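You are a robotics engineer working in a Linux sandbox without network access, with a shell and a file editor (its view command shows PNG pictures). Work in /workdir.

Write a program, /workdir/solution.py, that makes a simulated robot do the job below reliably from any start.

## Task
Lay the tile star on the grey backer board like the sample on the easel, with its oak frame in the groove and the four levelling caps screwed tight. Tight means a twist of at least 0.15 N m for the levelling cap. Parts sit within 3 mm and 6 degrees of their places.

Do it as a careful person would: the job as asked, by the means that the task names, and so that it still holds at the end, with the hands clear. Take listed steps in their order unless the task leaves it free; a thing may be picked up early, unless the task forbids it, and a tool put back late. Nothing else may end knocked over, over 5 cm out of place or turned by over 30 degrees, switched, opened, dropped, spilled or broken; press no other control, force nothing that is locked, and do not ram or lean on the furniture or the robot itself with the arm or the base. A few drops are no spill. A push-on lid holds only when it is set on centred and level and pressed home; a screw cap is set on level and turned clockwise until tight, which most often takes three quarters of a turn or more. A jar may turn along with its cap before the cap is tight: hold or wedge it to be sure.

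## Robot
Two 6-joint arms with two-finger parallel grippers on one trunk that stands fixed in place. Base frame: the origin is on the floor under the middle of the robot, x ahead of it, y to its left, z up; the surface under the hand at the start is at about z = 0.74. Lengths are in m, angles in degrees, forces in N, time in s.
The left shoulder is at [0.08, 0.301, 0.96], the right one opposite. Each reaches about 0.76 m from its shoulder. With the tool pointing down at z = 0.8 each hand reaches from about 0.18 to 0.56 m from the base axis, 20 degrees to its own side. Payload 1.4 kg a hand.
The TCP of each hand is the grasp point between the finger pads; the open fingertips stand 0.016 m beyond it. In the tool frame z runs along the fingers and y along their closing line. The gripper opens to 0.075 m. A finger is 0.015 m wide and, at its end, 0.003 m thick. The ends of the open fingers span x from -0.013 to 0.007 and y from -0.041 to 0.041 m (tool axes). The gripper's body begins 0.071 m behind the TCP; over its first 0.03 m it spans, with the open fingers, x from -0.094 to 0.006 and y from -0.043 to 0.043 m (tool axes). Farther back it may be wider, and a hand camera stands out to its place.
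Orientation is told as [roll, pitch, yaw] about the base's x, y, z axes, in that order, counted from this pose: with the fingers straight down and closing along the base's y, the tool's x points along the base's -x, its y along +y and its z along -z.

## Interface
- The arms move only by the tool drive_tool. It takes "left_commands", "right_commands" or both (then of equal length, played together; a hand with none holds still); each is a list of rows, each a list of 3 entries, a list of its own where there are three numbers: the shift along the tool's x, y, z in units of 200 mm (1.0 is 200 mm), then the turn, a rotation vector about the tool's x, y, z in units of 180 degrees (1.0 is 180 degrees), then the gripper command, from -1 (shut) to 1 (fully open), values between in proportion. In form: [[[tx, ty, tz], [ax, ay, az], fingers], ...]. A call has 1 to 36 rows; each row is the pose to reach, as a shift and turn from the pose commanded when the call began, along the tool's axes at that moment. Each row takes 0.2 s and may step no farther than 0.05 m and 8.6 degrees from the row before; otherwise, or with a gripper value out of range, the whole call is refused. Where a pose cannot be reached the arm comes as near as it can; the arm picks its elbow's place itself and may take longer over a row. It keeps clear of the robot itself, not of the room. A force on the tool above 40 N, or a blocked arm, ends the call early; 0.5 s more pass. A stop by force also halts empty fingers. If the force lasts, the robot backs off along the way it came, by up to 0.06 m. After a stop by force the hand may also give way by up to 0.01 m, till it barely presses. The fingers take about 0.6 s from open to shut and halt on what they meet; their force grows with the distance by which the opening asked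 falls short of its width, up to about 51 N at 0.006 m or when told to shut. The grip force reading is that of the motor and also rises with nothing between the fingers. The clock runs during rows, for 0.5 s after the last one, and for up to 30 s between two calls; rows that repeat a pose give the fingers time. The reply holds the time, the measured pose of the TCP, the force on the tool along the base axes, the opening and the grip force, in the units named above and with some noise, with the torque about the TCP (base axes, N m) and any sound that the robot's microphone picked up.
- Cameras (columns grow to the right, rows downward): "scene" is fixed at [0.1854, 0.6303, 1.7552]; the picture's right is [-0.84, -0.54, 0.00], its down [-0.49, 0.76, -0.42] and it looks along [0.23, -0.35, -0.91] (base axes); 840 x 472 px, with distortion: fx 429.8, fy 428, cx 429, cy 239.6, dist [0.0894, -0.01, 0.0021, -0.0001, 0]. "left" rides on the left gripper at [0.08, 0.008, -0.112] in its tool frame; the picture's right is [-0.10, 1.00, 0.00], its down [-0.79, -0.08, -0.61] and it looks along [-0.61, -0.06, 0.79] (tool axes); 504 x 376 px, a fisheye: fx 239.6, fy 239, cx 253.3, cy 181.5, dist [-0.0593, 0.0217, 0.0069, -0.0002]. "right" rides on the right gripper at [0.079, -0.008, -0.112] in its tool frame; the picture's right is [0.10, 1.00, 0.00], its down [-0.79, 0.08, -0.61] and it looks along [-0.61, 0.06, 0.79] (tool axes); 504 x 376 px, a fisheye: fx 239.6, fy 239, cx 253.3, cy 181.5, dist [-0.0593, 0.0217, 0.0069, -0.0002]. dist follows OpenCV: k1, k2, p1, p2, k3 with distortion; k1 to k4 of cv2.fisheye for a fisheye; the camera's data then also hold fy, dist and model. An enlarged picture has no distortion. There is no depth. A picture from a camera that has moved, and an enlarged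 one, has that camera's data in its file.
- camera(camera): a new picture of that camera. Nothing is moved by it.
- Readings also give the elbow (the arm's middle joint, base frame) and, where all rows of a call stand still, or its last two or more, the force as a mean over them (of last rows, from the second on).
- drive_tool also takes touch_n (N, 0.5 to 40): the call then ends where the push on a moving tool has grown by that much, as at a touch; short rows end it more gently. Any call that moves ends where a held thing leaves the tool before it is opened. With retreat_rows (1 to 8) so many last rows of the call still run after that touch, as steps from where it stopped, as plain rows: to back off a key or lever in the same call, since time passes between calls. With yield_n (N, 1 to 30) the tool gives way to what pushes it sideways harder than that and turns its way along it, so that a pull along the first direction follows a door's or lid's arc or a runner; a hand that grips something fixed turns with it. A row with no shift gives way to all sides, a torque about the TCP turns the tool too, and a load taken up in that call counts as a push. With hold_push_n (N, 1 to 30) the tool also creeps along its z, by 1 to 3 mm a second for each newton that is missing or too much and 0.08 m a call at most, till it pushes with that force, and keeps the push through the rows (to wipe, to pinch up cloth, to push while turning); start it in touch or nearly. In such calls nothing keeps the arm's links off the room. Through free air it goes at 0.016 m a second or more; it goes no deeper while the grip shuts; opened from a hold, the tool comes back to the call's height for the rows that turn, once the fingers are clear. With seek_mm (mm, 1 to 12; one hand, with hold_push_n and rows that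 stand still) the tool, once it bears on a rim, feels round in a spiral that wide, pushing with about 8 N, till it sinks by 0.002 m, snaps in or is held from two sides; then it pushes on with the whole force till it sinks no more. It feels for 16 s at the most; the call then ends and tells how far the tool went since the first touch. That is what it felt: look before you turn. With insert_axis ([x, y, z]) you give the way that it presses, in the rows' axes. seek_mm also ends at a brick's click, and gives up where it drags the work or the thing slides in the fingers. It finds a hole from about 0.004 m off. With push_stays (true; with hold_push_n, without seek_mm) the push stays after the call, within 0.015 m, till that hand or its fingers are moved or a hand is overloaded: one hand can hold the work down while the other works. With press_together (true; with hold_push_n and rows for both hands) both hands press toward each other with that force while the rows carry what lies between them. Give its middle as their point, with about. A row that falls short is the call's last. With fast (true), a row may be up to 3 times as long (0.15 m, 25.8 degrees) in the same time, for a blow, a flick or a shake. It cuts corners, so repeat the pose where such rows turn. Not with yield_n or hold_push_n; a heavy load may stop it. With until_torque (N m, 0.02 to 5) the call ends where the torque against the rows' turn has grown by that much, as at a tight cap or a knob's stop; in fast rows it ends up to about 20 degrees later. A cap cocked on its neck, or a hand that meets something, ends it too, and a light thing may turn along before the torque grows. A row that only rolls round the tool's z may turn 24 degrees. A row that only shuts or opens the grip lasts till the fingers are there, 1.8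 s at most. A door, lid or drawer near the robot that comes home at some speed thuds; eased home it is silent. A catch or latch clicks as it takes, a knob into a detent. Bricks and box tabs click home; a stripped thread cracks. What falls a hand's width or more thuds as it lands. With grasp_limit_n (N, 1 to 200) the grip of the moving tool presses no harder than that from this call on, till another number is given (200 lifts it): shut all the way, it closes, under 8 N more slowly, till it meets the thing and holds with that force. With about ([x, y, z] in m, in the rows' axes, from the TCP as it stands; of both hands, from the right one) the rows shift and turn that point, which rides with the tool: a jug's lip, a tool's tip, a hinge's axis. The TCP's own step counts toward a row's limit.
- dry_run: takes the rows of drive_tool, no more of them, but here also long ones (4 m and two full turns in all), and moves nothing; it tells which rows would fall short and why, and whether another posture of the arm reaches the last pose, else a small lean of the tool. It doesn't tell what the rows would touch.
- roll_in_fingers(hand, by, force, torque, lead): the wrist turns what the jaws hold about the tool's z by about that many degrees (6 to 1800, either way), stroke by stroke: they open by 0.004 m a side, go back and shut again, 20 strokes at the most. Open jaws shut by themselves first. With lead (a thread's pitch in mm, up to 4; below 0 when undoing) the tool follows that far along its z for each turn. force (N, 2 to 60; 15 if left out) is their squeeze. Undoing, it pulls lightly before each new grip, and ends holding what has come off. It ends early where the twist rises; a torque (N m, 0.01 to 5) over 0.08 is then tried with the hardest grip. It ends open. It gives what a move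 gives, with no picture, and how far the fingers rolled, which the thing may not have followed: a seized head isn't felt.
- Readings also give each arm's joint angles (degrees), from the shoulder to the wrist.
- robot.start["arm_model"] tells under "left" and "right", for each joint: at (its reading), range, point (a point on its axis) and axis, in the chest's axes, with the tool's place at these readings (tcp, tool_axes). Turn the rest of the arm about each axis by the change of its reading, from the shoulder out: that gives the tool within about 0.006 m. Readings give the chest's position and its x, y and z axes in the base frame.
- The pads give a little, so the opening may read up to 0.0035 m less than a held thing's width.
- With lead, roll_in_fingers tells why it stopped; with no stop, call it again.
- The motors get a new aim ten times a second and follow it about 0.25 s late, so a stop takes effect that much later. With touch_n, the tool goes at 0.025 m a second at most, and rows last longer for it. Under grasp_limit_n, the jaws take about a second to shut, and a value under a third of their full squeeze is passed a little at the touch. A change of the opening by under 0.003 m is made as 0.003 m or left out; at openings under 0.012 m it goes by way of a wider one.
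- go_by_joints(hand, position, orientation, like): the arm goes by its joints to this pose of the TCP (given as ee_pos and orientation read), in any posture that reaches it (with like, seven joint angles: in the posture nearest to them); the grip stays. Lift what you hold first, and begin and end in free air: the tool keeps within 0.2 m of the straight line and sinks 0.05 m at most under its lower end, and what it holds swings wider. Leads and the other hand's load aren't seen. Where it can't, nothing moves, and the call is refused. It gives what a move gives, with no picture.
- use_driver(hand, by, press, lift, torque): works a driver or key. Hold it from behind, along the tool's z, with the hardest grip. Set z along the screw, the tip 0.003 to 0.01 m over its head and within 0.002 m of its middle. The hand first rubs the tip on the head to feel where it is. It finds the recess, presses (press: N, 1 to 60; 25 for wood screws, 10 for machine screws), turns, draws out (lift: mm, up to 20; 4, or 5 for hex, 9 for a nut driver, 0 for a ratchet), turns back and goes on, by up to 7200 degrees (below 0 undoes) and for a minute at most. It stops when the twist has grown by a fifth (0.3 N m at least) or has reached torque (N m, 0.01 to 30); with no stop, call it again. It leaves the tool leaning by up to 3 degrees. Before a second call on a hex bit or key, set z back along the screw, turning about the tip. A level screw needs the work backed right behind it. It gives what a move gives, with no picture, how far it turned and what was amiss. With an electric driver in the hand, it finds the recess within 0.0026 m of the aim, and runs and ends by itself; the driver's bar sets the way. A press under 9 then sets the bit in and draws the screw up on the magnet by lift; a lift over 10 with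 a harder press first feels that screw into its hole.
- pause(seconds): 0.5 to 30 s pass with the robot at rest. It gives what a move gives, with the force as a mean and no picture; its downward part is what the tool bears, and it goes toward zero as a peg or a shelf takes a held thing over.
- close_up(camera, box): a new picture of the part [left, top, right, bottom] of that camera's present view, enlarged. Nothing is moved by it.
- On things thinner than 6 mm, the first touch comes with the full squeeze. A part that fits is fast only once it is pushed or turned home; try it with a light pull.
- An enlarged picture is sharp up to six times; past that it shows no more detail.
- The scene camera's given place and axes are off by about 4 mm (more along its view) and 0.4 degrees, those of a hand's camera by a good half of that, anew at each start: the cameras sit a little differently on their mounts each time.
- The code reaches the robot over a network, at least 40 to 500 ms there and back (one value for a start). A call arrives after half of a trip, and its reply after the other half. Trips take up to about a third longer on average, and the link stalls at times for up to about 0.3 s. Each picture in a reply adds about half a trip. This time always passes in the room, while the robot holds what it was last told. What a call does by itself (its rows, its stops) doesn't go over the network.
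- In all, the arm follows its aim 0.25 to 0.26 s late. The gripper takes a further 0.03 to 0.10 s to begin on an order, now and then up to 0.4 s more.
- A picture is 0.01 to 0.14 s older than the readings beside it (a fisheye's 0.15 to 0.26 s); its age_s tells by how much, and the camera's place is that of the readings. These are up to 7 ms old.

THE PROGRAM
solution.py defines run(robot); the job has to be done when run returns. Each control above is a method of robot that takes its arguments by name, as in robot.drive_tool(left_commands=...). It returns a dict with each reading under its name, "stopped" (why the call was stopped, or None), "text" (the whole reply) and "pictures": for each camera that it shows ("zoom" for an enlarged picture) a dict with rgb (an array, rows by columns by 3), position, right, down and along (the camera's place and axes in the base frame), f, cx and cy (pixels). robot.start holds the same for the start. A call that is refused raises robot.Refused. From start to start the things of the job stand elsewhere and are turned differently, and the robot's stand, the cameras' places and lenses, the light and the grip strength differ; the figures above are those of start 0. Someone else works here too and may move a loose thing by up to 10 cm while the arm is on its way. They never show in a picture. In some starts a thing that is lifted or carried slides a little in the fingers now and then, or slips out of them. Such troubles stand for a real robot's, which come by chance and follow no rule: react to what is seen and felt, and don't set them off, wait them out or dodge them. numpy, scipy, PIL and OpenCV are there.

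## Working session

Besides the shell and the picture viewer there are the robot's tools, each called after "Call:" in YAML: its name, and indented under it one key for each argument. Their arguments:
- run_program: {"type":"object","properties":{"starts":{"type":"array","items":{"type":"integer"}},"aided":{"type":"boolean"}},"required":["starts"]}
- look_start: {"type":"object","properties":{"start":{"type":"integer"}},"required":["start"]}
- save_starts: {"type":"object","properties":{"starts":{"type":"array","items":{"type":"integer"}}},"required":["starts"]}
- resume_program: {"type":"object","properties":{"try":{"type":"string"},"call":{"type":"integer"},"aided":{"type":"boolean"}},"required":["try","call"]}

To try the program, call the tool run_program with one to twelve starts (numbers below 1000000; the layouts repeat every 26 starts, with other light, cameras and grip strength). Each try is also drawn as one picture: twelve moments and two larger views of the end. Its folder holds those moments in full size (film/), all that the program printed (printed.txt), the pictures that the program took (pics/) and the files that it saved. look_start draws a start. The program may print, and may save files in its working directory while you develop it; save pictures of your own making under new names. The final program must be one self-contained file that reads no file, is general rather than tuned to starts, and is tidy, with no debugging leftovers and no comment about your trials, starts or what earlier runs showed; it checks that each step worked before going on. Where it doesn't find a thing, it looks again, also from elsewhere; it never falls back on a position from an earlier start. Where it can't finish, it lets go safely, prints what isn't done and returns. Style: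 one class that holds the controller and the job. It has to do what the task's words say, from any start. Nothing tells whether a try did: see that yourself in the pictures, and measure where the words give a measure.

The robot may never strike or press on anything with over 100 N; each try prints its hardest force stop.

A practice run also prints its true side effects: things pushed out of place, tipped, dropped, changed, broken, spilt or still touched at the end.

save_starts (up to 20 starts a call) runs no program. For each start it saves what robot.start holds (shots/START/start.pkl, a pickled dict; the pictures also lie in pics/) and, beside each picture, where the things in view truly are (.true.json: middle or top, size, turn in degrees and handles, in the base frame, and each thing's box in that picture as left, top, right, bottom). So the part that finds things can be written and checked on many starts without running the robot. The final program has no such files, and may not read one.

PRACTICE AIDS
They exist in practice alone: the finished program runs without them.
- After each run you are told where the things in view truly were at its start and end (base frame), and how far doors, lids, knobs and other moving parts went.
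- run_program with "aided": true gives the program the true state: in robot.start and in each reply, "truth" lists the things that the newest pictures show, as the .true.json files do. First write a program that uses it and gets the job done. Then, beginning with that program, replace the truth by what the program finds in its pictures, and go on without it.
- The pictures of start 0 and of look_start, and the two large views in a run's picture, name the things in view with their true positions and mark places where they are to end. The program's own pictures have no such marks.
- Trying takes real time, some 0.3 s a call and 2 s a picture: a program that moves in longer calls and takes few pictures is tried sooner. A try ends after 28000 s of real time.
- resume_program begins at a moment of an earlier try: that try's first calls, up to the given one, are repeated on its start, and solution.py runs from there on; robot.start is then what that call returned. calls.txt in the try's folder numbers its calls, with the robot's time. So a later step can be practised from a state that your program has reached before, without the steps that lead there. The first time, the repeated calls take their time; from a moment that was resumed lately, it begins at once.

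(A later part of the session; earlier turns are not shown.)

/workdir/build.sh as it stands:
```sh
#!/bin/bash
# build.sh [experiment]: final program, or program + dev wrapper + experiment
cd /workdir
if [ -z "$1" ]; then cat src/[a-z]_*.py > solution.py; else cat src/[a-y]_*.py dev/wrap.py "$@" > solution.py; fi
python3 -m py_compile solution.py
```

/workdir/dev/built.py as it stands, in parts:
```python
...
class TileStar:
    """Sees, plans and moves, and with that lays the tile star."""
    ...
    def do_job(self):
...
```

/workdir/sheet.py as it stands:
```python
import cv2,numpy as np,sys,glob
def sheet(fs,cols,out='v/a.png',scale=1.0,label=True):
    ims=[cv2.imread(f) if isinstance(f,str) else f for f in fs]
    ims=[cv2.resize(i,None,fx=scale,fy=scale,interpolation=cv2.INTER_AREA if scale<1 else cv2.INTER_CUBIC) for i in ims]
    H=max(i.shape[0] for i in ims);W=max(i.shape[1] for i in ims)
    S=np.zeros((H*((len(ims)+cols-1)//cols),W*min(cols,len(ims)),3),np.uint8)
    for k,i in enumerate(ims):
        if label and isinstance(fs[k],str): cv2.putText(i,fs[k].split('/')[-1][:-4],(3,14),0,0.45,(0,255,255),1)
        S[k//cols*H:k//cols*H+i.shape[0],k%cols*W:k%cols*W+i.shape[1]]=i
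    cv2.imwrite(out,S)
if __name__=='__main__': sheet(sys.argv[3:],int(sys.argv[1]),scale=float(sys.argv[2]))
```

```bash
cd /workdir && cat src/e_plan.py
```

```text
    # ---- Keeping clear ----

    def obstacles(self, *ignored):
        """The blocks that stand on the table or beside it. Laid tiles count smaller, as a finger goes between them."""
        blocks = self.easel_blocks() + [self.board_block(), block(np.eye(4), (-0.1, -0.44, 0), (0.165, 0.44, 0.865))]
        laid = [part.pose for part in self.parts if part.placed and part.kind in TILES]
        blocks += [block(frame, (-0.023, -0.023, 0), (0.023, 0.023, 0.01)) for frame in [self.board, *laid]]
        for quarter in range(4):
            cross = self.board @ pose(rz(quarter * np.pi / 2)) @ shift(PITCH / 2, PITCH / 2)
            blocks += [block(cross, np.array(half) * [-MM, -MM, 0], np.array(half) * MM)
                       for half in ((13, 1.8, 5), (1.8, 13, 5), (3, 3, 22))]
            blocks.append(block(cross @ shift(83 * MM, 83 * MM), (-0.006, -0.006, 0), (0.006, 0.006, 0.005)))
        return blocks + [part_block(part.kind, part.pose) for part in self.parts
                         if not (part.placed and part.kind in TILES or any(part is other for other in ignored))]

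    def clearance(self, hand, tool, opening, blocks, load=()):
        """The least gap between the blocks and an arm, with the points of a load given in the tool's frame."""
        fingers = FINGER_POINTS[:, :3] + np.outer(FINGER_POINTS[:, 3], [0, opening / 2, 0])
        bulk = np.r_[PALM_POINTS, apply(self.arms[hand].mount, CAMERA_POINTS)]
        points = apply(tool, np.r_[fingers, bulk, np.reshape(load, (-1, 3))])
        margins = np.r_[0.03 * (TIP - fingers[:, 2]), np.full(len(bulk), 3 * MM), np.zeros(len(load))]
        joints = arm_chain(hand, arm_joints(hand, tool)[0])[0]
        links = np.r_[np.linspace(joints[2], joints[3], 5), joints[4:5], [apply(tool, [-0.044, 0, -0.13])]]
        points, margins = np.r_[points, links], np.r_[margins, np.full(len(links), 0.045)]
        least = (points[:, 2] - TABLE - margins + 5 * MM * (np.arange(len(points)) < len(fingers))).min()
        for tall in (True, False):
            near = [each for each in blocks if (each[1].max() > 0.11) == tall
                    and (tall or np.linalg.norm(each[0][:3, 3] - tool[:3, 3]) < 0.3)]
            low = tall | (points[:, 2] - margins < TABLE + 0.07)
            least = min(least, (gaps(points[low], near) - margins[low]).min(initial=1.0))
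        return least

    def route(self, hand, goal, opening, load=(), ignored=()):
        """Poses through which a swing to the goal keeps clear of everything, or None."""
        start, blocks = self.true_tool(hand), self.obstacles(*ignored)
        need = min(8 * MM, *(0.7 * self.clearance(hand, end, opening, blocks, load) for end in (start, goal)))

        def drawn_back(tool, rise, back):
            return shift(*UP * rise - rz(self.bearing(hand, tool[:3, 3]))[:, 0] * back) @ tool

        def clear(first, second):
            q = [arm_joints(hand, tool)[0] for tool in (first, second)]
            count = int(max(np.linalg.norm((second - first)[:3, 3]) / 0.02, np.abs(q[1] - q[0]).max() / 0.1)) + 2
            return self.ease(hand, second) > -3 * MM and all(
                self.clearance(hand, arm_chain(hand, between)[2], opening, blocks, load) >= need
                for between in np.linspace(*q, count + 1)[1:])

        ways = [[]] + [[drawn_back(start, rise, out), drawn_back(goal, rise, back)]
                       for rise in (0.015, 0.04, 0.08, 0.14) for out, back in product((0, 0.06, 0.15), repeat=2)]
        for way in ways:
            stops = [start, *way, goal]
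            if all(clear(*leg) for leg in zip(stops, stops[1:])):
                return stops[1:]
        return None

    # ---- Planning ----

    def grasps(self, kind):
        """The ways to hold a part, cheapest first: the tool's pose in its frame as it is taken, and once it hangs."""
        leans = np.array([0, 10, 20, 28, 36, 42, 47, 50]) * DEG
        if kind == "strip":
            ways = product(leans, np.array([-70, -45, -22, 0, 22, 45, 70, 85]) * MM,
                           np.array([0, -12, 12, -24, 24, -36, 36]) * DEG, (0, 2))
        elif kind == "cap":
            ways = product(leans, [0], [0], np.arange(0, 4, 0.25))
        else:
            ways = product(leans, np.array([0, 17]) * MM, [0], range(4))
        result = []
        for lean, back, roll, quarter in ways:
            tool = self.tool_pose((-back, 0, 0), 0, lean) @ shift(-3 * MM * np.sin(lean), 0, -TIP)
            tool = shift(z=GRIP_HEIGHT[kind] - apply(tool, [6.1 * MM, 0, TIP])[2]) @ tool
            turn = pose(rz(quarter * np.pi / 2))
            result.append(SimpleNamespace(
                tool=turn @ turned(rx(roll), SIZE[kind] * [0, 0, 0.75]) @ tool, grip=turn @ tool,
                way=(lean, back, quarter % (4 / SYMMETRY[kind])), plain=not roll and quarter < 4 / SYMMETRY[kind],
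                cost=(lean / (45 * DEG)) ** 2 + (roll / (12 * DEG)) ** 2 + (back / 0.3 / SIZE[kind][0]) ** 2))
        return sorted(result, key=lambda grasp: grasp.cost)

    def strain(self, hand, tools, opening, blocks, slack=0.0):
        """What it costs to bring a hand to these poses: more near the limits, and infinite where it cannot be done."""
        ease = room = 1.0
        for tool in tools:
            ease = min(ease, self.ease(hand, tool))
            if ease < -slack or tool[1, 3] * SIDE[hand] < -0.2:
                return np.inf
        for tool in tools:
            room = min(room, self.clearance(hand, tool, opening, blocks))
            if room < 1 * MM - slack:
                return np.inf
        return 1.5 * np.exp(-ease / 0.015) + 4 * np.exp(-room / 0.0025)

    def table_strain(self, hand, kind, tool, blocks):
        """The cost of taking or leaving a part on the table, and the opening that suits."""
        tools = [shift(z=rise) @ tool for rise in (0, 0.015, HOVER)]
        cost = self.strain(hand, tools, OPENING[kind], blocks)
        narrow = OPENING[kind] - 9 * MM
        if cost <= 0.5 or self.ease(hand, tool) < 0:
            return cost, OPENING[kind]
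        return min((cost, OPENING[kind]), (0.5 + self.strain(hand, tools, narrow, blocks), narrow))

    def filled(self, kind, quarter):
        return any(slot.part and (slot.kind, slot.quarter) == (kind, quarter % 4) for slot in self.slots)

    def seating(self, slot, grip, tilt, attempt=0):
        """The steps that bring a held part home: its pose and the force on it in the slot's frame, and the rows."""
        if slot.kind == "strip":
            return self.strip_seating(slot, tilt)
        return self.cap_seating(attempt) if slot.kind == "cap" else self.tile_seating(slot, grip)

    @staticmethod
    def cap_seating(attempt):
        """Rub a cap over its stem till it drops on, and start its thread. Each attempt aims a little elsewhere."""
        aside = rz(2.4 * attempt)[:, 0] * np.sqrt(attempt) * 0.7 * MM
        steps = [(pose(rz(20 * DEG), aside + rise * UP), 0 * UP, rows) for rise, rows in ((0.024, 0), (0.012, 4))]
        for k in range(9):
            way = rz(k * np.pi / 4)[:, 0]
            steps.append((pose(rz((20 - 3 * k) * DEG), aside + 1.2 * MM * way + 0.009 * UP), 0.4 * way - UP, 1 + (k == 0)))
        return steps + [(pose(rz(-turn * DEG), THREAD * UP), -3 * UP, 3) for turn in (10, 20)]

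    def tile_seating(self, slot, grip):
        """Set a tile down short of the spacers and slide it up to them; one between two spacers goes in edge first."""
        x, y, z = np.eye(3)
        outward = x if slot.kind == "blue" else x + y
        pinched = np.round(np.abs(grip[:3, 1])) * outward
        fence = sum((rz(k * np.pi / 2)[:, 0] for k in range(1 if slot.kind == "blue" else 2)
                     if self.filled("strip", slot.quarter + k)), np.zeros(3))
        short, home = shift(*(3.5 * outward - 2.5 * fence) * MM), shift(*-0.6 * MM * outward)
        entry = short @ shift(y=3.5 * MM) @ turned(rx(6.5 * DEG), -0.028 * y) if slot.kind == "blue" else short
        steps = [(shift(z=0.028) @ entry, 0 * z, 0), (shift(z=0.007) @ entry, 0 * z, 5)]
        if fence.any():
            dipped = entry @ turned(Rotation.from_rotvec(np.cross(z, fence) * 11 * DEG).as_matrix(), 0.028 * fence)
            steps = [(shift(*(rise * z + out * fence) * MM) @ dipped, 0 * z, rows)
                     for rise, out, rows in ((27, -4.5, 0), (13, -4.5, 4), (13, 1.5, 3), (3, 1, 4))]
        steps += [(entry, -1.2 * z, 4), (entry, -1.5 * z, 1)]
        if slot.kind == "blue":
            steps += [(shift(y=-4.1 * MM) @ entry, -1.5 * z - 2.5 * y, 5), (shift(y=-0.6 * MM) @ short, -2 * z - 2 * y, 4)]
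        return steps + [(home, -1.5 * z - 3 * outward, 5), (home, -1.2 * z - 0.3 * outward + pinched, 2)]

    def strip_seating(self, slot, tilt):
        """Dip a strip's inner edge into the groove, slide it up to the tiles, which squares them, and press it home.

        Where its tail meets another strip, the tail goes in first. Out of reach it is left tilted, and rights itself.
        """
        x, y, z = np.eye(3)
        tilted = turned(rx(-tilt), 0.006 * y)
        upright = tilted if tilt > STRIP_TILTS[0] else shift()
        boxed = self.filled("strip", slot.quarter - 1)
        entry = shift(3.5 * MM) @ turned(ry(-1.5 * DEG), -0.095 * x) @ tilted if boxed else shift(-2 * MM) @ tilted
        rest = 5 - 6 * np.sin(tilt)
        steps = [(shift(0, out * MM, rise * MM) @ entry, force, rows) for out, rise, force, rows in (
            (-6, 30, 0 * z, 0), (-6, 12, 0 * z, 4), (-6, rest, -1.0 * z, 4), (0, 3, -1.5 * z + 4 * y, 6),
            (0, 0, -3.5 * z + 2 * y, 4))]
        if boxed:
            steps += [(shift(-4 * MM) @ entry, -2 * z + y - 3.5 * x, 5), (tilted, -4 * z + y - 2 * x, 4)]
        else:
            steps += [(upright, -1.5 * z + 3 * x, 5)]
        return steps + [(upright, -4 * z - 1.5 * y, 4), (upright, -1.5 * z, 3)]

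    def ending(self, hand, grip, slots, blocks, slack=0.0):
        """The easiest way to bring a part that is held so into one of the slots, or None."""
        options = []
        for slot in slots:
            frame, count = self.board @ slot.frame, SYMMETRY[slot.kind]
            tilts = [0.0]
            if slot.kind == "strip":
                tilts = STRIP_TILTS if slot.early and not self.filled("blue", slot.quarter) else STRIP_TILTS[:2]
            for turn, tilt in product(np.arange(count) * 2 * np.pi / count, tilts):
                alike = pose(rz(turn)) @ grip
                if self.ease(hand, frame @ pose(rx(-tilt)) @ alike) > -5 * MM - slack:
                    steps = self.seating(slot, alike, tilt)[::-1]
                    tools = [frame @ step @ alike for step, _, _ in steps[:-1:len(steps) // 5 + 1] + steps[-1:]]
                    cost = (tilt / (12 * DEG)) ** 2 + self.strain(hand, tools, RELEASE[slot.kind], blocks, slack)
                    cost += slot.kind == "strip" and self.filled("strip", slot.quarter - 1)
                    options.append(SimpleNamespace(hand=hand, grip=alike, cost=cost, slot=slot, tilt=tilt))
        return min((option for option in options if option.cost < np.inf), key=lambda option: option.cost, default=None)

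    def direct_way(self, parts, slots):
        """The cheapest way to pick one of the parts up so that it can be seated without letting go, or None."""
        blocks, around = self.obstacles(), [self.obstacles(part) for part in parts]
        best, least, endings = None, np.inf, {}
        for grasp, hand in product(self.grasps(parts[0].kind), SIDE):
            if grasp.cost >= least:
                break
            for part, others in zip(parts, around):
                if endings.get((hand, grasp.way), True) is None:
                    break
                cost, opening = self.table_strain(hand, part.kind, part.pose @ grasp.tool, others)
                if cost + grasp.cost < least:
                    if (hand, grasp.way) not in endings:
                        endings[hand, grasp.way] = self.ending(hand, grasp.grip, slots, blocks)
                    ending = endings[hand, grasp.way]
                    if ending and cost + grasp.cost + ending.cost < least:
                        least = cost + grasp.cost + ending.cost
                        best = SimpleNamespace(hand=hand, part=part, tool=grasp.tool, grip=grasp.grip, opening=opening)
        return best

    def beginnings(self, part, count=6):
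        """The easiest ways to pick a part up."""
        blocks, result = self.obstacles(part), []
        for grasp, hand in product(self.grasps(part.kind), SIDE):
            if len(result) == count and grasp.cost > result[-1].cost:
                break
            cost, opening = self.table_strain(hand, part.kind, part.pose @ grasp.tool, blocks)
            if cost < np.inf:
                result.append(SimpleNamespace(hand=hand, part=part, tool=grasp.tool, grip=grasp.grip, opening=opening,
                                              cost=cost + grasp.cost))
                result = sorted(result, key=lambda start: start.cost)[:count]
        return result

    def sweeps(self, slot):
        """The ways to turn a cap on its stem: hand, grip, and the yaws from which and to which a stroke goes."""
        blocks, frame, result = self.obstacles(slot.part), self.board @ slot.frame, []
        for hand, grasp in product(SIDE, self.grasps("cap")):
            if grasp.plain:
                yaws = self.bearing(hand, frame[:3, 3]) - yaw_of(frame) + np.arange(70, -71, -10) * DEG
                free = "".join("+" if self.strain(hand, [frame @ pose(rz(yaw), rise * UP) @ grasp.grip for rise in (0, 0.015)],
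                                                  0.036, blocks) < 2 else " " for yaw in yaws)
                run = max(free.split(), key=len, default="")
                if len(run) > 3:
                    result.append(SimpleNamespace(hand=hand, grip=grasp.grip, first=yaws[free.index(run)],
                                                  span=(len(run) - 1) * 10 * DEG, cost=20 / len(run) + grasp.cost))
        return result

    def facing(self, hand, kind, frame, grip):
        """Of the grips that are alike on a part at this pose, the one that points most nearly away from the arm."""
        step = 2 * np.pi / SYMMETRY[kind]
        off = yaw_of(frame @ grip @ pose(DOWN)) - self.bearing(hand, frame[:3, 3])
        return pose(rz(-step * round(off / step))) @ grip

    def room_for(self, kind, frame, blocks):
        """The gap between a part at this pose and the blocks; below zero where it leaves the known tabletop."""
        points = apply(frame, FOOTPRINT[kind])
        local = apply(inverse(self.board), points)[:, :2]
        inside = np.all((local >= self.extent[0]) & (local <= self.extent[1]))
        return gaps(points, blocks).min() if inside else -1.0

    def spots(self, part, shunned=None):
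        """Free poses on the table for a part, with their costs: roomy and handy ones first."""
        blocks, result = self.obstacles(part), []
        yaws = np.arange(0, 360 / SYMMETRY[part.kind], 30) * DEG
        for x, y in product(*(np.arange(low, high, 0.025) for low, high in self.extent.T)):
            place = apply(self.board, (x, y, 3 * MM - BED_HEIGHT))
            reach = np.hypot(place[0] - 0.06, abs(place[1]) - 0.3)
            if not 0.22 < reach < 0.6 or gaps(place[None], blocks)[0] < 0.03:
                continue
            cost = ((reach - 0.4) / 0.15) ** 2 + np.linalg.norm(place - part.pose[:3, 3]) / 0.4
            if shunned is not None:
                cost += 20 * np.exp(-np.linalg.norm(place - shunned) / 0.1) + 20 * np.exp(-np.hypot(x, y) / 0.1)
            for yaw in yaws:
                room = self.room_for(part.kind, flat(place, TABLE, yaw), blocks)
                if room > 0.012:
                    result.append((cost + 3 * np.exp(-room / 0.02), flat(place, TABLE, yaw)))
        return sorted(result, key=lambda spot: spot[0])

    def staging(self, part, holds, endings=(), shunned=None):
        """Where to set a part down from one of the holds, so that it can be taken again for one of the endings."""
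        blocks, options = self.obstacles(part), []

        def easiest(ways, frame):
            grips = [self.facing(way.hand, part.kind, frame, way.grip) for way in ways]
            costs = [self.table_strain(way.hand, part.kind, frame @ grip, blocks)[0] + way.cost
                     for way, grip in zip(ways, grips)]
            return min(zip(costs, ways, grips), key=lambda option: option[0], default=(0.0,))

        for cost, frame in self.spots(part, shunned):
            cost += easiest(endings, frame)[0]
            if cost < np.inf:
                more, hold, grip = easiest(holds, frame)
                if more < np.inf:
                    options.append(SimpleNamespace(hold=hold, frame=frame, grip=grip, cost=cost + more))
            if len(options) == 40:
                break
        return min(options, key=lambda option: option.cost, default=None)

    def endings(self, slots, count=4, bare=False):
        """For each hand, the easiest ways to seat a part in one of the slots; with bare, as if no parts lay about."""
        blocks, result = self.obstacles(*self.loose() * bare), []
        for hand in SIDE:
            best = []
            for grasp in self.grasps(slots[0].kind):
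                if grasp.plain and (len(best) < count or grasp.cost < best[-1].cost):
                    ending = self.ending(hand, grasp.grip, slots, blocks)
                    if ending:
                        ending.cost += grasp.cost
                        best = sorted(best + [ending], key=lambda option: option.cost)[:count]
            result += best
        return result

    def slides(self, part):
        """Ways for a part to slide to where it is freer and nearer: cost, the point to press on, and its poses.

        A strip is drawn almost lengthwise, so that it stays standing.
        """
        top, blocks, result = UP * SIZE[part.kind][2], self.obstacles(part), []
        if part.kind == "strip":
            moves = [(top + [end * 0.08, 0, 0], end * rz(angle)[:, 0], angle / 6)
                     for end, angle in product((1, -1), np.array([0, 8, -8, 16, -16]) * DEG)]
        else:
            ways = [rz(yaw_of(self.board) - yaw_of(part.pose) + angle)[:, 0] for angle in np.arange(0, 360, 15) * DEG]
            moves = [(top + way * 0.28 * (SIZE[part.kind][0] - 0.015), way, 0.0) for way in ways]
        least = min(gaps(apply(part.pose, FOOTPRINT[part.kind]), blocks).min() - 2 * MM, 5 * MM)
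        for point, way, turn in moves:
            poses = [part.pose]
            for count in range(1, 11):
                poses = poses + [poses[-1] @ shift(*way * 0.02) @ turned(rz(turn), point)]
                room = self.room_for(part.kind, poses[-1], blocks)
                if room < least:
                    break
                x, y, _ = apply(poses[-1], point)
                beyond = max(np.hypot(x - 0.06, abs(y) - 0.3) - 0.59, 0)
                if count > 1:
                    result.append((beyond / 0.02 + max(0.035 - room, 0) / 0.008 + count / 8, point, poses))
        return sorted(result, key=lambda slide: slide[0])

    def dragging(self, part):
        """How to draw a part that cannot be picked up under the shut fingertips, or None."""
        blocks = self.obstacles(part)
        corners = np.array(list(product((-5 * MM, 6.1 * MM), (-2.9 * MM, 2.9 * MM), (TIP,))))
        stances = list(product(SIDE, np.array([0, 20, 35, 45, 52, 58]) * DEG, np.array([0, 90, -90]) * DEG,
                               np.array([0, 25, -25]) * DEG))
        options = []
        for cost, point, poses in self.slides(part):
            if options and cost > min(option.cost for option in options) - 1:
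                break
            place = apply(part.pose, point)
            for hand, lean, spin, yaw in stances:
                turn = rz(self.bearing(hand, place) + yaw) @ ry(-lean) @ rz(spin) @ DOWN
                tips = corners @ turn.T
                grip = inverse(part.pose) @ pose(turn, place - tips[tips[:, 2] < tips[:, 2].min() + 0.1 * MM].mean(0))
                tools = [shift(z=0.02) @ each @ grip for each in (poses[0], poses[-1])] + [each @ grip for each in poses[::-2]]
                total = cost + (lean / (60 * DEG)) ** 2 + self.strain(hand, [poses[0] @ grip] + tools, 0.0, blocks)
                if total < np.inf:
                    options.append(SimpleNamespace(hand=hand, part=part, grip=grip, point=point, poses=poses, cost=total))
        return min(options, key=lambda option: option.cost, default=None)
```

```bash
cd /workdir && cat src/g_hold.py src/h_job.py src/z_run.py
```

```text
    # ---- Handling parts ----

    def go(self, hand, goal, opening=None):
        """Bring a hand to a pose on a clear way, with its fingers at an opening unless they hold something."""
        for other, arm in self.arms.items():
            if other != hand and not arm.parked:
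                self.park(other)
        arm = self.arms[hand]
        held = arm.held
        load = apply(held.pose, PART_POINTS[held.part.kind]) if held else ()
        way = self.route(hand, goal, arm.opening if held else max(opening, arm.opening), load, [held and held.part])
        if way is None:
            raise Setback("there is no clear way")
        arm.parked = False
        self.swing(hand, way, None if held else 2 * opening / OPEN - 1)
        if np.linalg.norm((self.true_tool(hand) - goal)[:3, 3]) > 0.012:
            raise Setback("the hand did not get there")

    def lift(self, hand, height=HOVER):
        tool = self.true_tool(hand)
        self.slide(hand, [shift(z=rise) @ tool for rise in (0.012, height)], pace=5 * MM)

    def look_at(self, hand, kind):
        return self.look(hand, WIDE_VIEW if kind == "strip" else NEAR_VIEW, margin=7)

    def find_again(self, hand, part):
        """The pose of a part just below the hand. Where it is not there, its surroundings are put in doubt."""
        view = self.look_at(hand, part.kind)
        found = self.refit(view, part)
        self.robot.say('seen', round(found.score, 2), round(found.share, 2), tw(inverse(part.pose) @ found.pose))
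        if not found.good or self.pattern_differs(view, part.kind, found.pose):
            self.forget(part)
            self.doubts.append(part.pose[:3, 3])
            self.lift(hand, 0.025)
            raise Setback("a part is not where it was")
        part.pose = flat(found.pose[:2, 3], part.pose[2, 3], yaw_of(found.pose))
        return found.pose

    def pick(self, start):
        """Take a part and lift it."""
        hand, part = start.hand, start.part
        arm = self.arms[hand]
        self.go(hand, shift(z=HOVER) @ part.pose @ start.tool, start.opening)
        seen = self.find_again(hand, part)
        self.slide(hand, [shift(z=SIZE[part.kind][2] - GRIP_HEIGHT[part.kind] + 5 * MM) @ seen @ start.tool], pace=6 * MM)
        self.slide(hand, [seen @ start.tool], pace=3 * MM)
        self.robot.say('down', ((self.true_tool(hand) - seen @ start.tool)[:3, 3] / MM).round(1))
        if (self.true_tool(hand) - seen @ start.tool)[2, 3] < 3 * MM:
            self.set_fingers(hand, 0.0)
        if abs(arm.opening - HELD_OPENING[part.kind]) > 2.5 * MM:
            self.set_fingers(hand, start.opening)
            self.lift(hand)
            self.doubts.append(part.pose[:3, 3])
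            raise Setback("the fingers did not get hold")
        off = to_twist(inverse(self.true_tool(hand)) @ seen @ start.tool) * [0, 1, 0, 1, 0, 1]
        taken = from_twist(off) @ inverse(start.grip)
        arm.held = SimpleNamespace(part=part, pose=taken, taken=taken, plain=inverse(start.grip))
        self.slide(hand, [shift(z=0.012) @ seen @ start.tool, shift(z=HOVER) @ seen @ start.tool], pace=6 * MM)

    def rename_grip(self, hand, grip):
        """Count the held part's frame so that the tool has about this pose in it, as far as its symmetry allows."""
        held = self.arms[hand].held
        step = 2 * np.pi / SYMMETRY[held.part.kind]
        turn = pose(rz(-step * round(yaw_of(grip @ held.pose) / step)))
        held.pose, held.taken, held.plain = held.pose @ turn, held.taken @ turn, held.plain @ turn

    def let_go(self, hand, opening):
        arm = self.arms[hand]
        frame, part = self.true_tool(hand) @ arm.held.pose, arm.held.part
        arm.held = None
        self.set_fingers(hand, opening)
        self.lift(hand)
        return part, frame

    def put_down(self, hand, spot):
        """Set the held part on a free spot of the table."""
        held = self.arms[hand].held
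        self.rename_grip(hand, spot.grip)
        grip = inverse(held.pose)
        if self.table_strain(hand, held.part.kind, spot.frame @ grip, self.obstacles(held.part))[0] == np.inf:
            grip = spot.grip
        self.go(hand, shift(z=HOVER) @ spot.frame @ grip)
        self.bear(hand, grip, [(shift(z=0.008) @ spot.frame, 0 * UP, 5), (spot.frame, -1.5 * UP, 4),
                               (spot.frame, -1.0 * UP, 1)])
        part, frame = self.let_go(hand, OPENING[held.part.kind] - 9 * MM)
        part.pose = flat(frame[:2, 3], TABLE, yaw_of(frame))
        self.find_again(hand, part)

    def put_aside(self, hand):
        held = self.arms[hand].held
        spot = self.staging(held.part, [SimpleNamespace(hand=hand, grip=inverse(held.plain), cost=0.0)])
        if spot is None:
            raise Unfinished("there is no room to set a part down")
        self.put_down(hand, spot)

    def drag(self, way):
        """Press the shut fingertips on a part and draw it along."""
        hand, part = way.hand, way.part
        self.go(hand, shift(z=0.02) @ part.pose @ way.grip, 0.0)
        before = part.pose
        found = self.refit(self.look_at(hand, part.kind), part)
        self.robot.say('drag', round(found.score, 2), round(found.share, 2), tw(inverse(part.pose) @ found.pose))
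        if found.share > 0.4 and not found.good:
            self.doubts.append(before[:3, 3])
            raise Setback("a part is not where it was")
        start = found.pose if found.share > 0.4 else before
        poses = [start @ inverse(before) @ each @ shift(*way.point) for each in way.poses]
        steps = [(shift(z=0.006) @ poses[0], 0 * UP, 4), (poses[0], -3 * UP, 4)]
        steps += [(second, unit((second - first)[:3, 3]) - 3 * UP, 3) for first, second in zip(poses, poses[1:])]
        self.bear(hand, shift(*-way.point) @ way.grip, steps + [(poses[-1], -2 * UP, 2)])
        frame = self.true_tool(hand) @ inverse(way.grip)
        part.pose = flat(frame[:2, 3], TABLE, yaw_of(frame))
        self.doubts.append(part.pose[:3, 3])
        self.lift(hand, 0.025)

    def seat(self, hand, slots):
        """Bring the held part home in the easiest of the slots, and let go."""
        held = self.arms[hand].held
        part = held.part
        ending = self.ending(hand, inverse(held.plain), slots, self.obstacles(part))
        if ending is None:
            raise Setback("the part cannot be seated as it is held")
        slot = ending.slot
        self.robot.say('SEAT', part.kind, slot.quarter, hand, round(np.arccos(-ending.grip[2, 2]) / DEG), round(ending.tilt / DEG), round(ending.cost, 1))
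        self.rename_grip(hand, ending.grip)
        self.go(hand, self.board @ slot.frame @ self.seating(slot, ending.grip, ending.tilt)[0][0] @ inverse(held.pose))
        for attempt in range(10 if part.kind == "cap" else 5):
            view = self.look_at(hand, part.kind)
            if not self.fit_held(view):
                raise Setback("the part sits awry in the fingers")
            frame, grip = self.fit_board(view) @ slot.frame, inverse(held.pose)
            if not self.ending(hand, grip, [slot], self.obstacles(part), slack=4 * MM):
                raise Setback("the part has slid too far in the fingers")
            steps = [(frame @ step, frame[:3, :3] @ force, rows)
                     for step, force, rows in self.seating(slot, grip, ending.tilt, attempt)]
            self.slide(hand, [steps[0][0] @ grip], pace=4 * MM)
            self.bear(hand, grip, steps[1:])
            miss = inverse(steps[-1][0]) @ self.true_tool(hand) @ held.pose
            self.robot.say('miss', tw(miss))
            if apply(miss, FOOTPRINT[part.kind])[:, 2].max() < 2.8 * MM and np.abs(miss[:2, 3]).max() < 6 * MM:
                break
            self.slide(hand, [shift(z=0.012) @ self.true_tool(hand), steps[0][0] @ grip], pace=5 * MM)
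        else:
            raise Setback("the part does not go home")
        self.let_go(hand, RELEASE[part.kind])
        slot.part, part.placed, self.inspected = part, True, False
        part.pose = self.board @ slot.frame @ shift(z=THREAD * (part.kind == "cap"))
        view = self.look_at(hand, part.kind)
        frame = self.fit_board(view) @ inverse(self.board) @ part.pose
        found = self.refit(view, part, frame)
        self.robot.say('END', round(found.score, 2), round(found.share, 2), tw(inverse(frame) @ found.pose))

    def tighten(self, slot):
        """Turn a cap clockwise, stroke by stroke, till two strokes in a row end on the twist asked for."""
        sweep = min(self.sweeps(slot), key=lambda option: option.cost, default=None)
        if sweep is None:
            raise Unfinished("a cap cannot be reached to turn it")
        hand, grip, rows = sweep.hand, sweep.grip, int(sweep.span / (7 * DEG)) + 1
        self.go(hand, self.board @ slot.frame @ pose(rz(sweep.first), 0.022 * UP) @ grip, RELEASE["cap"])
        frame = self.fit_board(self.look_at(hand, "cap")) @ slot.frame
        stops = 0
        while stops < 2 and slot.turned < 1.6 * THREAD_TURN:
            rise = (1 * MM + THREAD * max(1 - slot.turned / THREAD_TURN, 0)) * UP
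            first, last = (frame @ pose(rz(yaw), rise) for yaw in (sweep.first, sweep.first - sweep.span))
            self.slide(hand, [first @ grip], pace=13 * MM if slot.turned else 4 * MM)
            self.set_fingers(hand, 0.0)
            reply = self.bear(hand, grip, [(last, -1.0 * UP, rows)], until_torque=TIGHT)
            gone = sweep.span - to_twist(inverse(last @ grip) @ self.true_tool(hand))[:3] @ grip[2, :3]
            slot.turned += gone
            stops = stops * (gone < 25 * DEG) + 1 if reply["stopped"] else 0
            if stops: self.robot.say('stop', round(gone / DEG), round(slot.turned / DEG), self.arms[hand].opening)
            self.relax(hand)
            self.set_fingers(hand, RELEASE["cap"])
        self.lift(hand, 0.025)
        if stops < 2:
            raise Unfinished("a cap does not get tight")
        slot.tight, slot.part.pose = True, self.board @ slot.frame

    # ---- The job ----

    def open_slots(self):
        """The slots whose turn it is. A strip that has to be tilted in goes before the tiles, and far caps go first."""
        def rank(slot):
            far = (self.board @ slot.frame)[0, 3] > self.board[0, 3]
            return -1 if slot.early else 2 * list(SLOT).index(slot.kind) - (slot.kind == "cap" and far)

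        slots = [slot for slot in self.slots if not slot.part]
        return [slot for slot in slots if rank(slot) == min(map(rank, slots))]

    def clear_away(self, place, spared=None):
        """Move the loose part that is most in the way of reaching a place."""
        def hindrance(part):
            base = np.array([0.06, 0.3 * np.sign(place[1]), place[2]])
            return gaps(place + unit(base - place) * np.array([[0], [0.05], [0.1]]), [part_block(part.kind, part.pose)]).min()

        for part in sorted(self.loose(), key=hindrance)[:5]:
            starts = part.cleared < 2 and part is not spared and self.beginnings(part)
            spot = starts and self.staging(part, starts, shunned=place)
            if spot:
                part.cleared += 1
                self.robot.say('CLEAR', part.kind, part.pose[:2, 3], spot.frame[:2, 3])
                self.pick(spot.hold)
                return self.put_down(spot.hold.hand, spot)
        raise Unfinished("there is no way to get at a part or at its place")

    def fill(self, slots):
        """Seat a part in one of the slots, or else do what has to come before that."""
        kind = slots[0].kind
        for distance in (0.0, 0.04):
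            self.search(kind, distance)
        parts = self.loose(kind)
        if not parts:
            raise Unfinished(f"a {NAME[kind]} was not found")
        start = self.direct_way(parts, slots)
        if start:
            self.pick(start)
            return self.seat(start.hand, slots)
        endings = self.endings(slots)
        if not endings:
            return self.clear_away((self.board @ slots[0].frame)[:3, 3])
        for part in parts:
            starts = self.beginnings(part)
            spot = starts and self.staging(part, starts, endings)
            if spot:
                self.robot.say('STAGE', part.kind, part.pose[:2, 3], spot.frame[:2, 3], round(spot.cost, 1))
                self.pick(spot.hold)
                return self.put_down(spot.hold.hand, spot)
        for part in parts:
            way = self.dragging(part)
            if way:
                self.robot.say('DRAG', part.kind, part.pose[:2, 3], way.poses[-1][:2, 3], round(np.arccos(-(part.pose @ way.grip)[2, 2]) / DEG), round(way.cost, 1))
                return self.drag(way)
        return self.clear_away(parts[0].pose[:3, 3], parts[0])

    def inspect(self):
        """Look over the board from two sides."""
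        self.inspected = True
        for spin in (25 * DEG, -45 * DEG):
            view = self.view_of(self.board[:3, 3], 0.13, spin)
            board, out = self.fit_board(view), []
            for slot in self.slots:
                if slot.part:
                    found = self.refit(view, slot.part, board @ slot.frame)
                    out.append(f"{slot.kind[0]}{slot.quarter}:{found.score:.2f}/{np.abs(apply(inverse(board @ slot.frame) @ found.pose, FOOTPRINT[slot.kind]) - FOOTPRINT[slot.kind]).max() / MM if slot.kind != 'cap' else 0:.1f}")
            self.robot.say('INSPECT', *out)

    def step(self):
        """Do the next thing. Tells whether there was anything left to do."""
        slots = self.open_slots()
        holding = [hand for hand, arm in self.arms.items() if arm.held]
        slack = [slot for slot in self.slots if slot.kind == "cap" and slot.part and not slot.tight]
        capless = not any(self.filled("cap", quarter) for quarter in range(4))
        if holding:
            self.put_aside(holding[0])
        elif self.doubts:
            self.take_stock(self.view_of(np.r_[self.doubts.pop()[:2], TABLE]))
        elif slack:
            self.tighten(slack[0])
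        elif not self.inspected and (not slots or slots[0].kind == "cap" and capless):
            self.inspect()
        elif slots:
            self.fill(slots)
        else:
            return False
        return True

    def work(self):
        """Work step by step, and plan anew after each setback."""
        setbacks = 0
        for _ in range(150):
            try:
                self.robot.keep(self)
                if not self.step():
                    return
            except (Setback, self.robot.Refused) as setback:
                setbacks += 1
                print(f"Setback: {setback}")
                if setbacks > 25:
                    break
        raise Unfinished("too much went wrong")

    def choose_early_strips(self):
        for slot in self.slots:
            slot.early = slot.kind == "strip" and not self.endings([slot], 1, bare=True)

    def do_job(self):
        try:
            self.get_ready()
            self.choose_early_strips()
            self.work()
        except Unfinished as reason:
            print(f"Not finished: {reason}")
        for hand in SIDE:
            if not self.arms[hand].parked:
                self.park(hand)


def run(robot):
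    TileStar(robot).do_job()
```

```bash
cd /workdir && cat dev/wrap.py; cat t28.py; cat dev/off.py; ls dev runs
```

```text
# ======== dev wrapper ========
import sys, pickle, time, traceback, copy
class Log:
    def __init__(s,robot): s.r=robot;s.L=[];s.Refused=robot.Refused;s.start=robot.start;s.add('start',{},robot.start);s.base=0;s.C={};s.S=[];s.T=[]
    def add(s,n,k,r):
        d={a:b for a,b in r.items() if a not in('pictures',)}
        d['pictures']={c:{a:b for a,b in p.items() if a!='rgb'} for c,p in r.get('pictures',{}).items()}
        s.L.append((n,k,d))
    def __getattr__(s,n):
        def f(**k):
            r=getattr(s.r,n)(**k);s.add(n,k,r);return r
        return f
    def say(s,*a): s.T.append(' '.join(map(str,(s.ncalls(),*a))))
    def note(s,**k): s.L.append(('note',k,{}))
    def ncalls(s): return s.base+sum(n not in('note','start') for n,_,_ in s.L)
    def state(s,J): return pickle.dumps({k:([] if k=='sightings' else v) for k,v in J.__dict__.items() if k not in('robot','last') and not callable(v)})
    def keep(s,J,tag=''): s.C[s.ncalls()]=(tag,s.state(J))
    def restore(s,run,call):
        J=TileStar.__new__(TileStar);J.__dict__.update(pickle.loads(pickle.load(open(f'/workdir/runs/{run}/keep.pkl','rb'))[call][1]));J.robot=s;s.base=call;return J
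    def save(s): open('say.txt','w').write('\n'.join(s.T)+'\n');pickle.dump(s.L,open('log.pkl','wb'));pickle.dump(s.C,open('keep.pkl','wb'));pickle.dump(s.S,open('snaps.pkl','wb'))
_look=TileStar.look
def _logged_look(J,hand,box=WIDE_VIEW,margin=11):
    v=_look(J,hand,box,margin);rb=J.robot;rb.S.append((rb.ncalls(),sys._getframe(1+(margin!=11)).f_code.co_name,hand,dict(rb.L[-1][2]['pictures']['zoom'],margin=margin),rb.state(J)));return v
TileStar.look=_logged_look
_follow=TileStar.follow
def _logged_follow(J,hand,path,grips=None,springs=None,**k):
    a=J.arms[hand];q0=a.q;c0=arm_joints(hand,a.aim)[0];r=_follow(J,hand,path,grips,springs,**k)
    if not springs and a.in_sync: J.robot.note(tag='follow',hand=hand,q0=q0,c0=c0,path=np.array(path),cmd=arm_joints(hand,a.aim)[0],q=a.q,held=a.held and a.held.part.kind)
    if r['stopped'] and 'torque grew' not in r['stopped'] or 'out of reach' in r['text']: J.robot.say('STOP',r['stopped'],[l[:150] for l in r['text'].split('\n') if 'reach' in l])
    if 'sound' in r['text'] or 'crack' in r['text']: J.robot.say('SOUND',[l for l in r['text'].split('\n') if 'sound' in l or 'crack' in l])
    return r
TileStar.follow=_logged_follow
np.set_printoptions(precision=2,suppress=True,linewidth=200)
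def tw(T): return (to_twist(T)[[3,4,5,0,1,2]]/[MM,MM,MM,DEG,DEG,DEG]).round(1)
def run(robot):
    global print
    rb=Log(robot);print=lambda *a:(rb.say('!!',*a),sys.stdout.write(' '.join(map(str,(rb.ncalls(),*a)))+'\n'))
    try: main(rb)
    finally: rb.save()
# offline planner run on the true layouts
from dev.off import *
from multiprocessing import Pool
def f(s):
    J=layout(s);out=[];t0=time.time()
    if s==1: J.board=flat((.515,.01),J.board[2,3],0);J.easel[0,3]-=.05
    pts=np.concatenate([apply(inverse(J.board)@p.pose,FOOTPRINT[p.kind]) for p in J.parts])[:,:2];J.extent=np.array([pts.min(0)-.008,pts.max(0)+.008])
    J.robot.say=lambda *a:out.append(f'{a[0]}-{a[1]}'+(f'({a[-2]},{a[-1]})' if a[0]=='DRAG' else ''))
    def pick(st): J.cur=st
    def put(h,sp): J.cur.part.pose=sp.frame
    def drag(w): w.part.pose=w.poses[-1]
    def seat(h,slots):
        e=J.ending(h,J.cur.grip,slots,J.obstacles(J.cur.part));p=J.cur.part;e.slot.part=p;p.placed=True;p.pose=J.board@e.slot.frame
        out.append(f'{p.kind[0]}{e.slot.quarter}'+(f'/{e.tilt/DEG:.0f}' if e.tilt>.1 else '')+(f'[{e.cost:.0f}]' if e.cost>3 else ''))
    def tighten(sl):
        sw=J.sweeps(sl);sl.tight=True
        if not sw or min(sw,key=lambda o:o.cost).span<80*DEG: out.append('SWEEP?')
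    J.pick,J.put_down,J.drag,J.seat,J.tighten=pick,put,drag,seat,tighten;J.inspect=lambda:setattr(J,'inspected',True)
    J.choose_early_strips()
    try:
        for k in range(45):
            if not J.step(): break
        else: out.append('LOOP')
    except Unfinished as e: out.append('FAIL '+str(e))
    return f"{s} x{J.board[0,3]*1e3:.0f} {time.time()-t0:.0f}s "+' '.join(out)
with Pool(2) as P:
    for r in P.imap(f,[int(a) for a in sys.argv[1:]] or range(26)): print(r,flush=True)
# offline helpers: build the class from src and feed it logged pictures
import sys,glob,os,pickle,json,time
sys.path.insert(0,'/workdir')
from sheet import sheet
_src=''.join(open(f).read() for f in sorted(glob.glob('/workdir/src/[a-y]_*.py')))
open('/workdir/dev/built.py','w').write(_src+'\ndef tw(T): return (to_twist(T)[[3,4,5,0,1,2]]/[MM,MM,MM,DEG,DEG,DEG]).round(1)\n')
from dev.built import *
np.set_printoptions(precision=4,suppress=True,linewidth=200)
def load(run):
    run=(glob.glob(f'/workdir/runs/{run}') or sorted(glob.glob(f'/workdir/runs/{run}*')))[0]
    L=pickle.load(open(run+'/log.pkl','rb'))
    fs=[f for f in sorted(glob.glob(run+'/pics/*.png'),key=lambda f:int(f.split('/')[-1].split('_')[0])) if '/000_' not in f]
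    k=0
    for n,a,r in L[1:]:
        for c,p in r.get('pictures',{}).items():
            p['file']=fs[k];k+=1
    return L
class Fake:
    def __init__(s,L): s.start=L[0][2];s.next=None
    def say(s,*a): s.said=a
    def keep(s,*a): pass
    Refused=KeyError
    def close_up(s,**k):
        p=dict(s.next);p['rgb']=cv2.imread(p['file'])[:,:,::-1].copy();return {'pictures':{'zoom':p}}
def views(run):
    L=load(run);rb=Fake(L);J=TileStar(rb);V=[]
    for n,a,r in L[1:]:
        for h in SIDE:
            if h+'_ee_pos' in r: J.note_joints(h,arm_joints(h,J.tool_reading(r,h))[0]);J.arms[h].opening=r[h+'_opening']
        if n=='close_up' and a['camera'] in SIDE:
            rb.next=r['pictures']['zoom'];v=J.look(a['camera']);v.file=rb.next['file'];V.append(v)
    return J,V
def truth(s):
    T={}
    for f in glob.glob(f'/workdir/shots/{s%26}/pics/*.true.json'):
        for t in json.load(open(f))['things']: T[tuple(t['centre'])]=t
    return [({'b':'blue','g':'green','o':'strip','l':'cap'}[t['name'][0]],np.array(t['centre']),t['yaw']) for t in T.values()]
def draw(J,v,items,mask=True):
    im=np.clip(v.rgb*1.15,0,255).astype(np.uint8)[:,:,::-1].copy()
    if mask: im[cv2.morphologyEx(v.free,cv2.MORPH_GRADIENT,np.ones((2,2),np.uint8))>0]=(255,128,0)
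    for E,T,txt in items:
        X=apply(inverse(J.camera_of(v))@T,E[:,0]);u=J.project(v,X)
        for p in u[X[:,2]>.02]: cv2.circle(im,tuple(np.round(np.clip(p,-999,999)*8).astype(int).tolist()),8,(0,255,255),-1,cv2.LINE_AA,3)
        cv2.putText(im,txt,tuple(np.clip(u.mean(0),5,470).astype(int).tolist()),0,0.5,(255,0,255),1)
    return im
def tagged(run):
    J,V=views(run);L=load(run);tags=[a['tag'] for n,a,r in L if n=='note' and 'tag' in a]
    for v,t in zip(V,tags): v.tag=t
    return J,V
def recal(J,V):
    for v in V:
        if v.tag=='board0':
            f=J.spot_board(v)
            if J.board is None: J.board=pose(rz(yaw_of(f.pose)),[*f.pose[:2,3],0.757])
            J.add_sighting(v,f);J.calibrate(5)
        if v.tag=='board':
            f=J.fit(v,EDGES['board'],J.board,[2*DEG]*3+[8*MM]*3,reach=10*MM)
            if f.score>0.7: J.add_sighting(v,f);J.calibrate()
        if v.tag=='finger': J.fit_fingers(v)
        if v.tag=='easel' and J.easel is None: J.easel=J.spot_easel(v).pose
def dataset():
    D=pickle.load(open('/workdir/v/D.pkl','rb'))
    for J,V in D.values():
        for v in V: v.rgb=v.rgb.astype(np.float32)
    return D

def snaps(run):
    run=f'/workdir/runs/{run}';S=pickle.load(open(run+'/snaps.pkl','rb'))
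    fs=sorted(glob.glob(run+'/pics/*zoom.png'),key=lambda f:int(f.split('/')[-1].split('_')[0]))[-len(S):]
    def get(k):
        n,fn,hand,p,st=S[k];J=TileStar.__new__(TileStar);J.__dict__.update(pickle.loads(st));J.robot=Fake([(0,0,0)]);J.robot.next=dict(p,file=fs[k]);v=J.look(hand,margin=p.get('margin',11));v.file=fs[k];v.call=n;v.fn=fn;return J,v
    return get,[(s[0],s[1]) for s in S]
def grid(ims,cols=3,w=420,name='v/a.png'):
    ims=[cv2.resize(im,(w,w),interpolation=cv2.INTER_AREA) for im in ims];ims+=[ims[0]*0]*(-len(ims)%cols)
    cv2.imwrite('/workdir/'+name,np.vstack([np.hstack(ims[k:k+cols]) for k in range(0,len(ims),cols)]))
def layout(s):
    J=TileStar(Fake([(0,0,pickle.load(open(f'/workdir/shots/{s}/start.pkl','rb')))]));(x,y),T=pickle.load(open('/workdir/v/layouts.pkl','rb'))[s]
    x,y={1:(.565,.01),8:(.465,-.04)}.get(s,(x,y));J.board=flat((x,y),TABLE+BED_HEIGHT,0);J.easel=pose(ry(-60*DEG),(x+.282,y,.7565+.141))
    for a in J.arms.values(): a.error[:]=0
    J.parts=[SimpleNamespace(kind=k,number=i,cleared=0,placed=False,pose=flat(c,TABLE,yaw*DEG+{'blue':np.pi/2}.get(k,0))) for i,(k,c,yaw) in enumerate(T)]
    return J
def topview(J,title='',sc=420,extra=()):
    im=np.full((int(.75*sc),int(1.3*sc),3),235,np.uint8);px=lambda P:np.c_[(.65-P[:,1])*sc,(.92-P[:,0])*sc].astype(np.int32)
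    def box(b,col): F,h=b;cv2.fillConvexPoly(im,cv2.convexHull(px(apply(F,np.array(list(product((-1,1),repeat=3)))*h))),col)
    for b in J.easel_blocks()[::-1]: box(b,(150,190,210) if b[0][2,3]<.8 else (200,215,225))
    box(J.board_block(),(160,160,160))
    for p in J.parts:
        box(part_block(p.kind,p.pose),{'blue':(200,60,0),'green':(0,150,0),'strip':(0,80,140),'cap':(0,0,220)}[p.kind])
    for P in extra: cv2.polylines(im,[px(np.array(P))],False,(255,0,255),1)
    for y in(.3,-.3): cv2.circle(im,tuple(px(np.array([[.06,y]]))[0].tolist()),int(.69*sc),(0,0,0))
    cv2.putText(im,title,(5,20),0,.6,(0,0,0));cv2.rectangle(im,(0,0),im.shape[1::-1],(0,0,0));return im
dev:
built.py
e1.py
e10.py
e11.py
e12.py
e13.py
e2.py
e3.py
e4.py
e5.py
e6.py
e7.py
e8.py
e9.py
ecommon.py
kin.py
off.py
plot.py
tools.py
wrap.py

runs:
002_start1
004_start9
005_start9
006_start11
007_start11
008_start1
008_start10
008_start13
008_start14
008_start17
008_start2
008_start21
008_start22
008_start24
008_start4
008_start5
008_start6
009_start9
010_start0
010_start3
011_start11
011_start12
011_start15
011_start16
011_start18
011_start19
011_start20
011_start23
011_start25
011_start7
011_start8
011_start9
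012_start11
012_start12
013_start12
014_start12
015_start12
016_start12
017_start12
018_start12
019_start12
```

```bash
cd /workdir && cat > dev/all.py <<'EOF'
def main(rb):
    TileStar(rb).do_job()
EOF
./build.sh dev/all.py && echo ok
```

```text
ok
```

Call:
run_program:
  starts: [12]

```text
start 12: the program ran to its end; ended at 1963 s after 953 calls; force stops 0; side effects: star corner4 is still touched; picture: runs/020_start12/film.png
truly, at the start (base frame, m): blue and white tile middle [0.291, 0.056, 0.745], turned -86.0 degrees; green and white tile middle [0.311, -0.224, 0.745], turned -71.0 degrees; oak frame strip middle [0.592, 0.126, 0.752], turned 129.0 degrees; blue and white tile middle [0.332, 0.424, 0.745], turned -14.0 degrees; green and white tile middle [0.648, -0.356, 0.745], turned -51.0 degrees; oak frame strip middle [0.513, -0.273, 0.752], turned 120.0 degrees; blue and white tile middle [0.298, -0.056, 0.745], turned -24.0 degrees; green and white tile middle [0.638, -0.224, 0.745], turned 93.0 degrees; oak frame strip middle [0.365, 0.151, 0.752], turned 166.0 degrees; blue and white tile middle [0.459, 0.238, 0.745], turned 83.0 degrees; green and white tile middle [0.401, -0.238, 0.745], turned -38.0 degrees; oak frame strip middle [0.489, -0.437, 0.752], turned -30.0 degrees; levelling cap middle [0.356, 0.224, 0.751], turned -63.0 degrees; levelling cap middle [0.362, -0.562, 0.751], turned 163.0 degrees; levelling cap middle [0.664, 0.356, 0.751], turned -34.0 degrees; levelling cap middle [0.309, -0.331, 0.751], turned 146.0 degrees
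truly, at the end (base frame, m): blue and white tile middle [0.53, -0.04, 0.761], turned -90.0 degrees; green and white tile middle [0.404, -0.103, 0.761], turned -180.0 degrees; oak frame strip middle [0.592, 0.126, 0.752], turned 129.0 degrees; blue and white tile middle [0.465, 0.026, 0.761], turned -1.0 degrees; green and white tile middle [0.648, -0.356, 0.745], turned -51.0 degrees; oak frame strip middle [0.513, -0.273, 0.752], turned 120.0 degrees; blue and white tile middle [0.465, -0.105, 0.761], turned -180.0 degrees; green and white tile middle [0.638, -0.224, 0.745], turned 93.0 degrees; oak frame strip middle [0.365, 0.151, 0.752], turned 166.0 degrees; blue and white tile middle [0.378, -0.025, 0.761], turned 72.0 degrees; green and white tile middle [0.318, -0.479, 0.953], turned 55.0 degrees; oak frame strip middle [0.489, -0.437, 0.752], turned -30.0 degrees; levelling cap middle [0.356, 0.224, 0.751], turned -63.0 degrees; levelling cap middle [0.362, -0.562, 0.751], turned 163.0 degrees; levelling cap middle [0.664, 0.356, 0.751], turned -34.0 degrees; levelling cap middle [0.309, -0.331, 0.751], turned 146.0 degrees
152 Setback: the part does not go home
184 Setback: the part does not go home
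216 Setback: the part does not go home
248 Setback: the part does not go home
280 Setback: the part does not go home
312 Setback: the part does not go home
344 Setback: the part does not go home
376 Setback: the part does not go home
408 Setback: the part does not go home
440 Setback: the part does not go home
472 Setback: the part does not go home
504 Setback: the part does not go home
536 Setback: the part does not go home
568 Setback: the part does not go home
600 Setback: the part does not go home
632 Setback: the part does not go home
664 Setback: the part does not go home
696 Setback: the part does not go home
728 Setback: the part does not go home
760 Setback: the part does not go home
792 Setback: the part does not go home
824 Setback: the part does not go home
856 Setback: the part does not go home
888 Setback: the part does not go home
920 Setback: the part does not go home
952 Setback: the part does not go home
952 Not finished: too much went wrong
```

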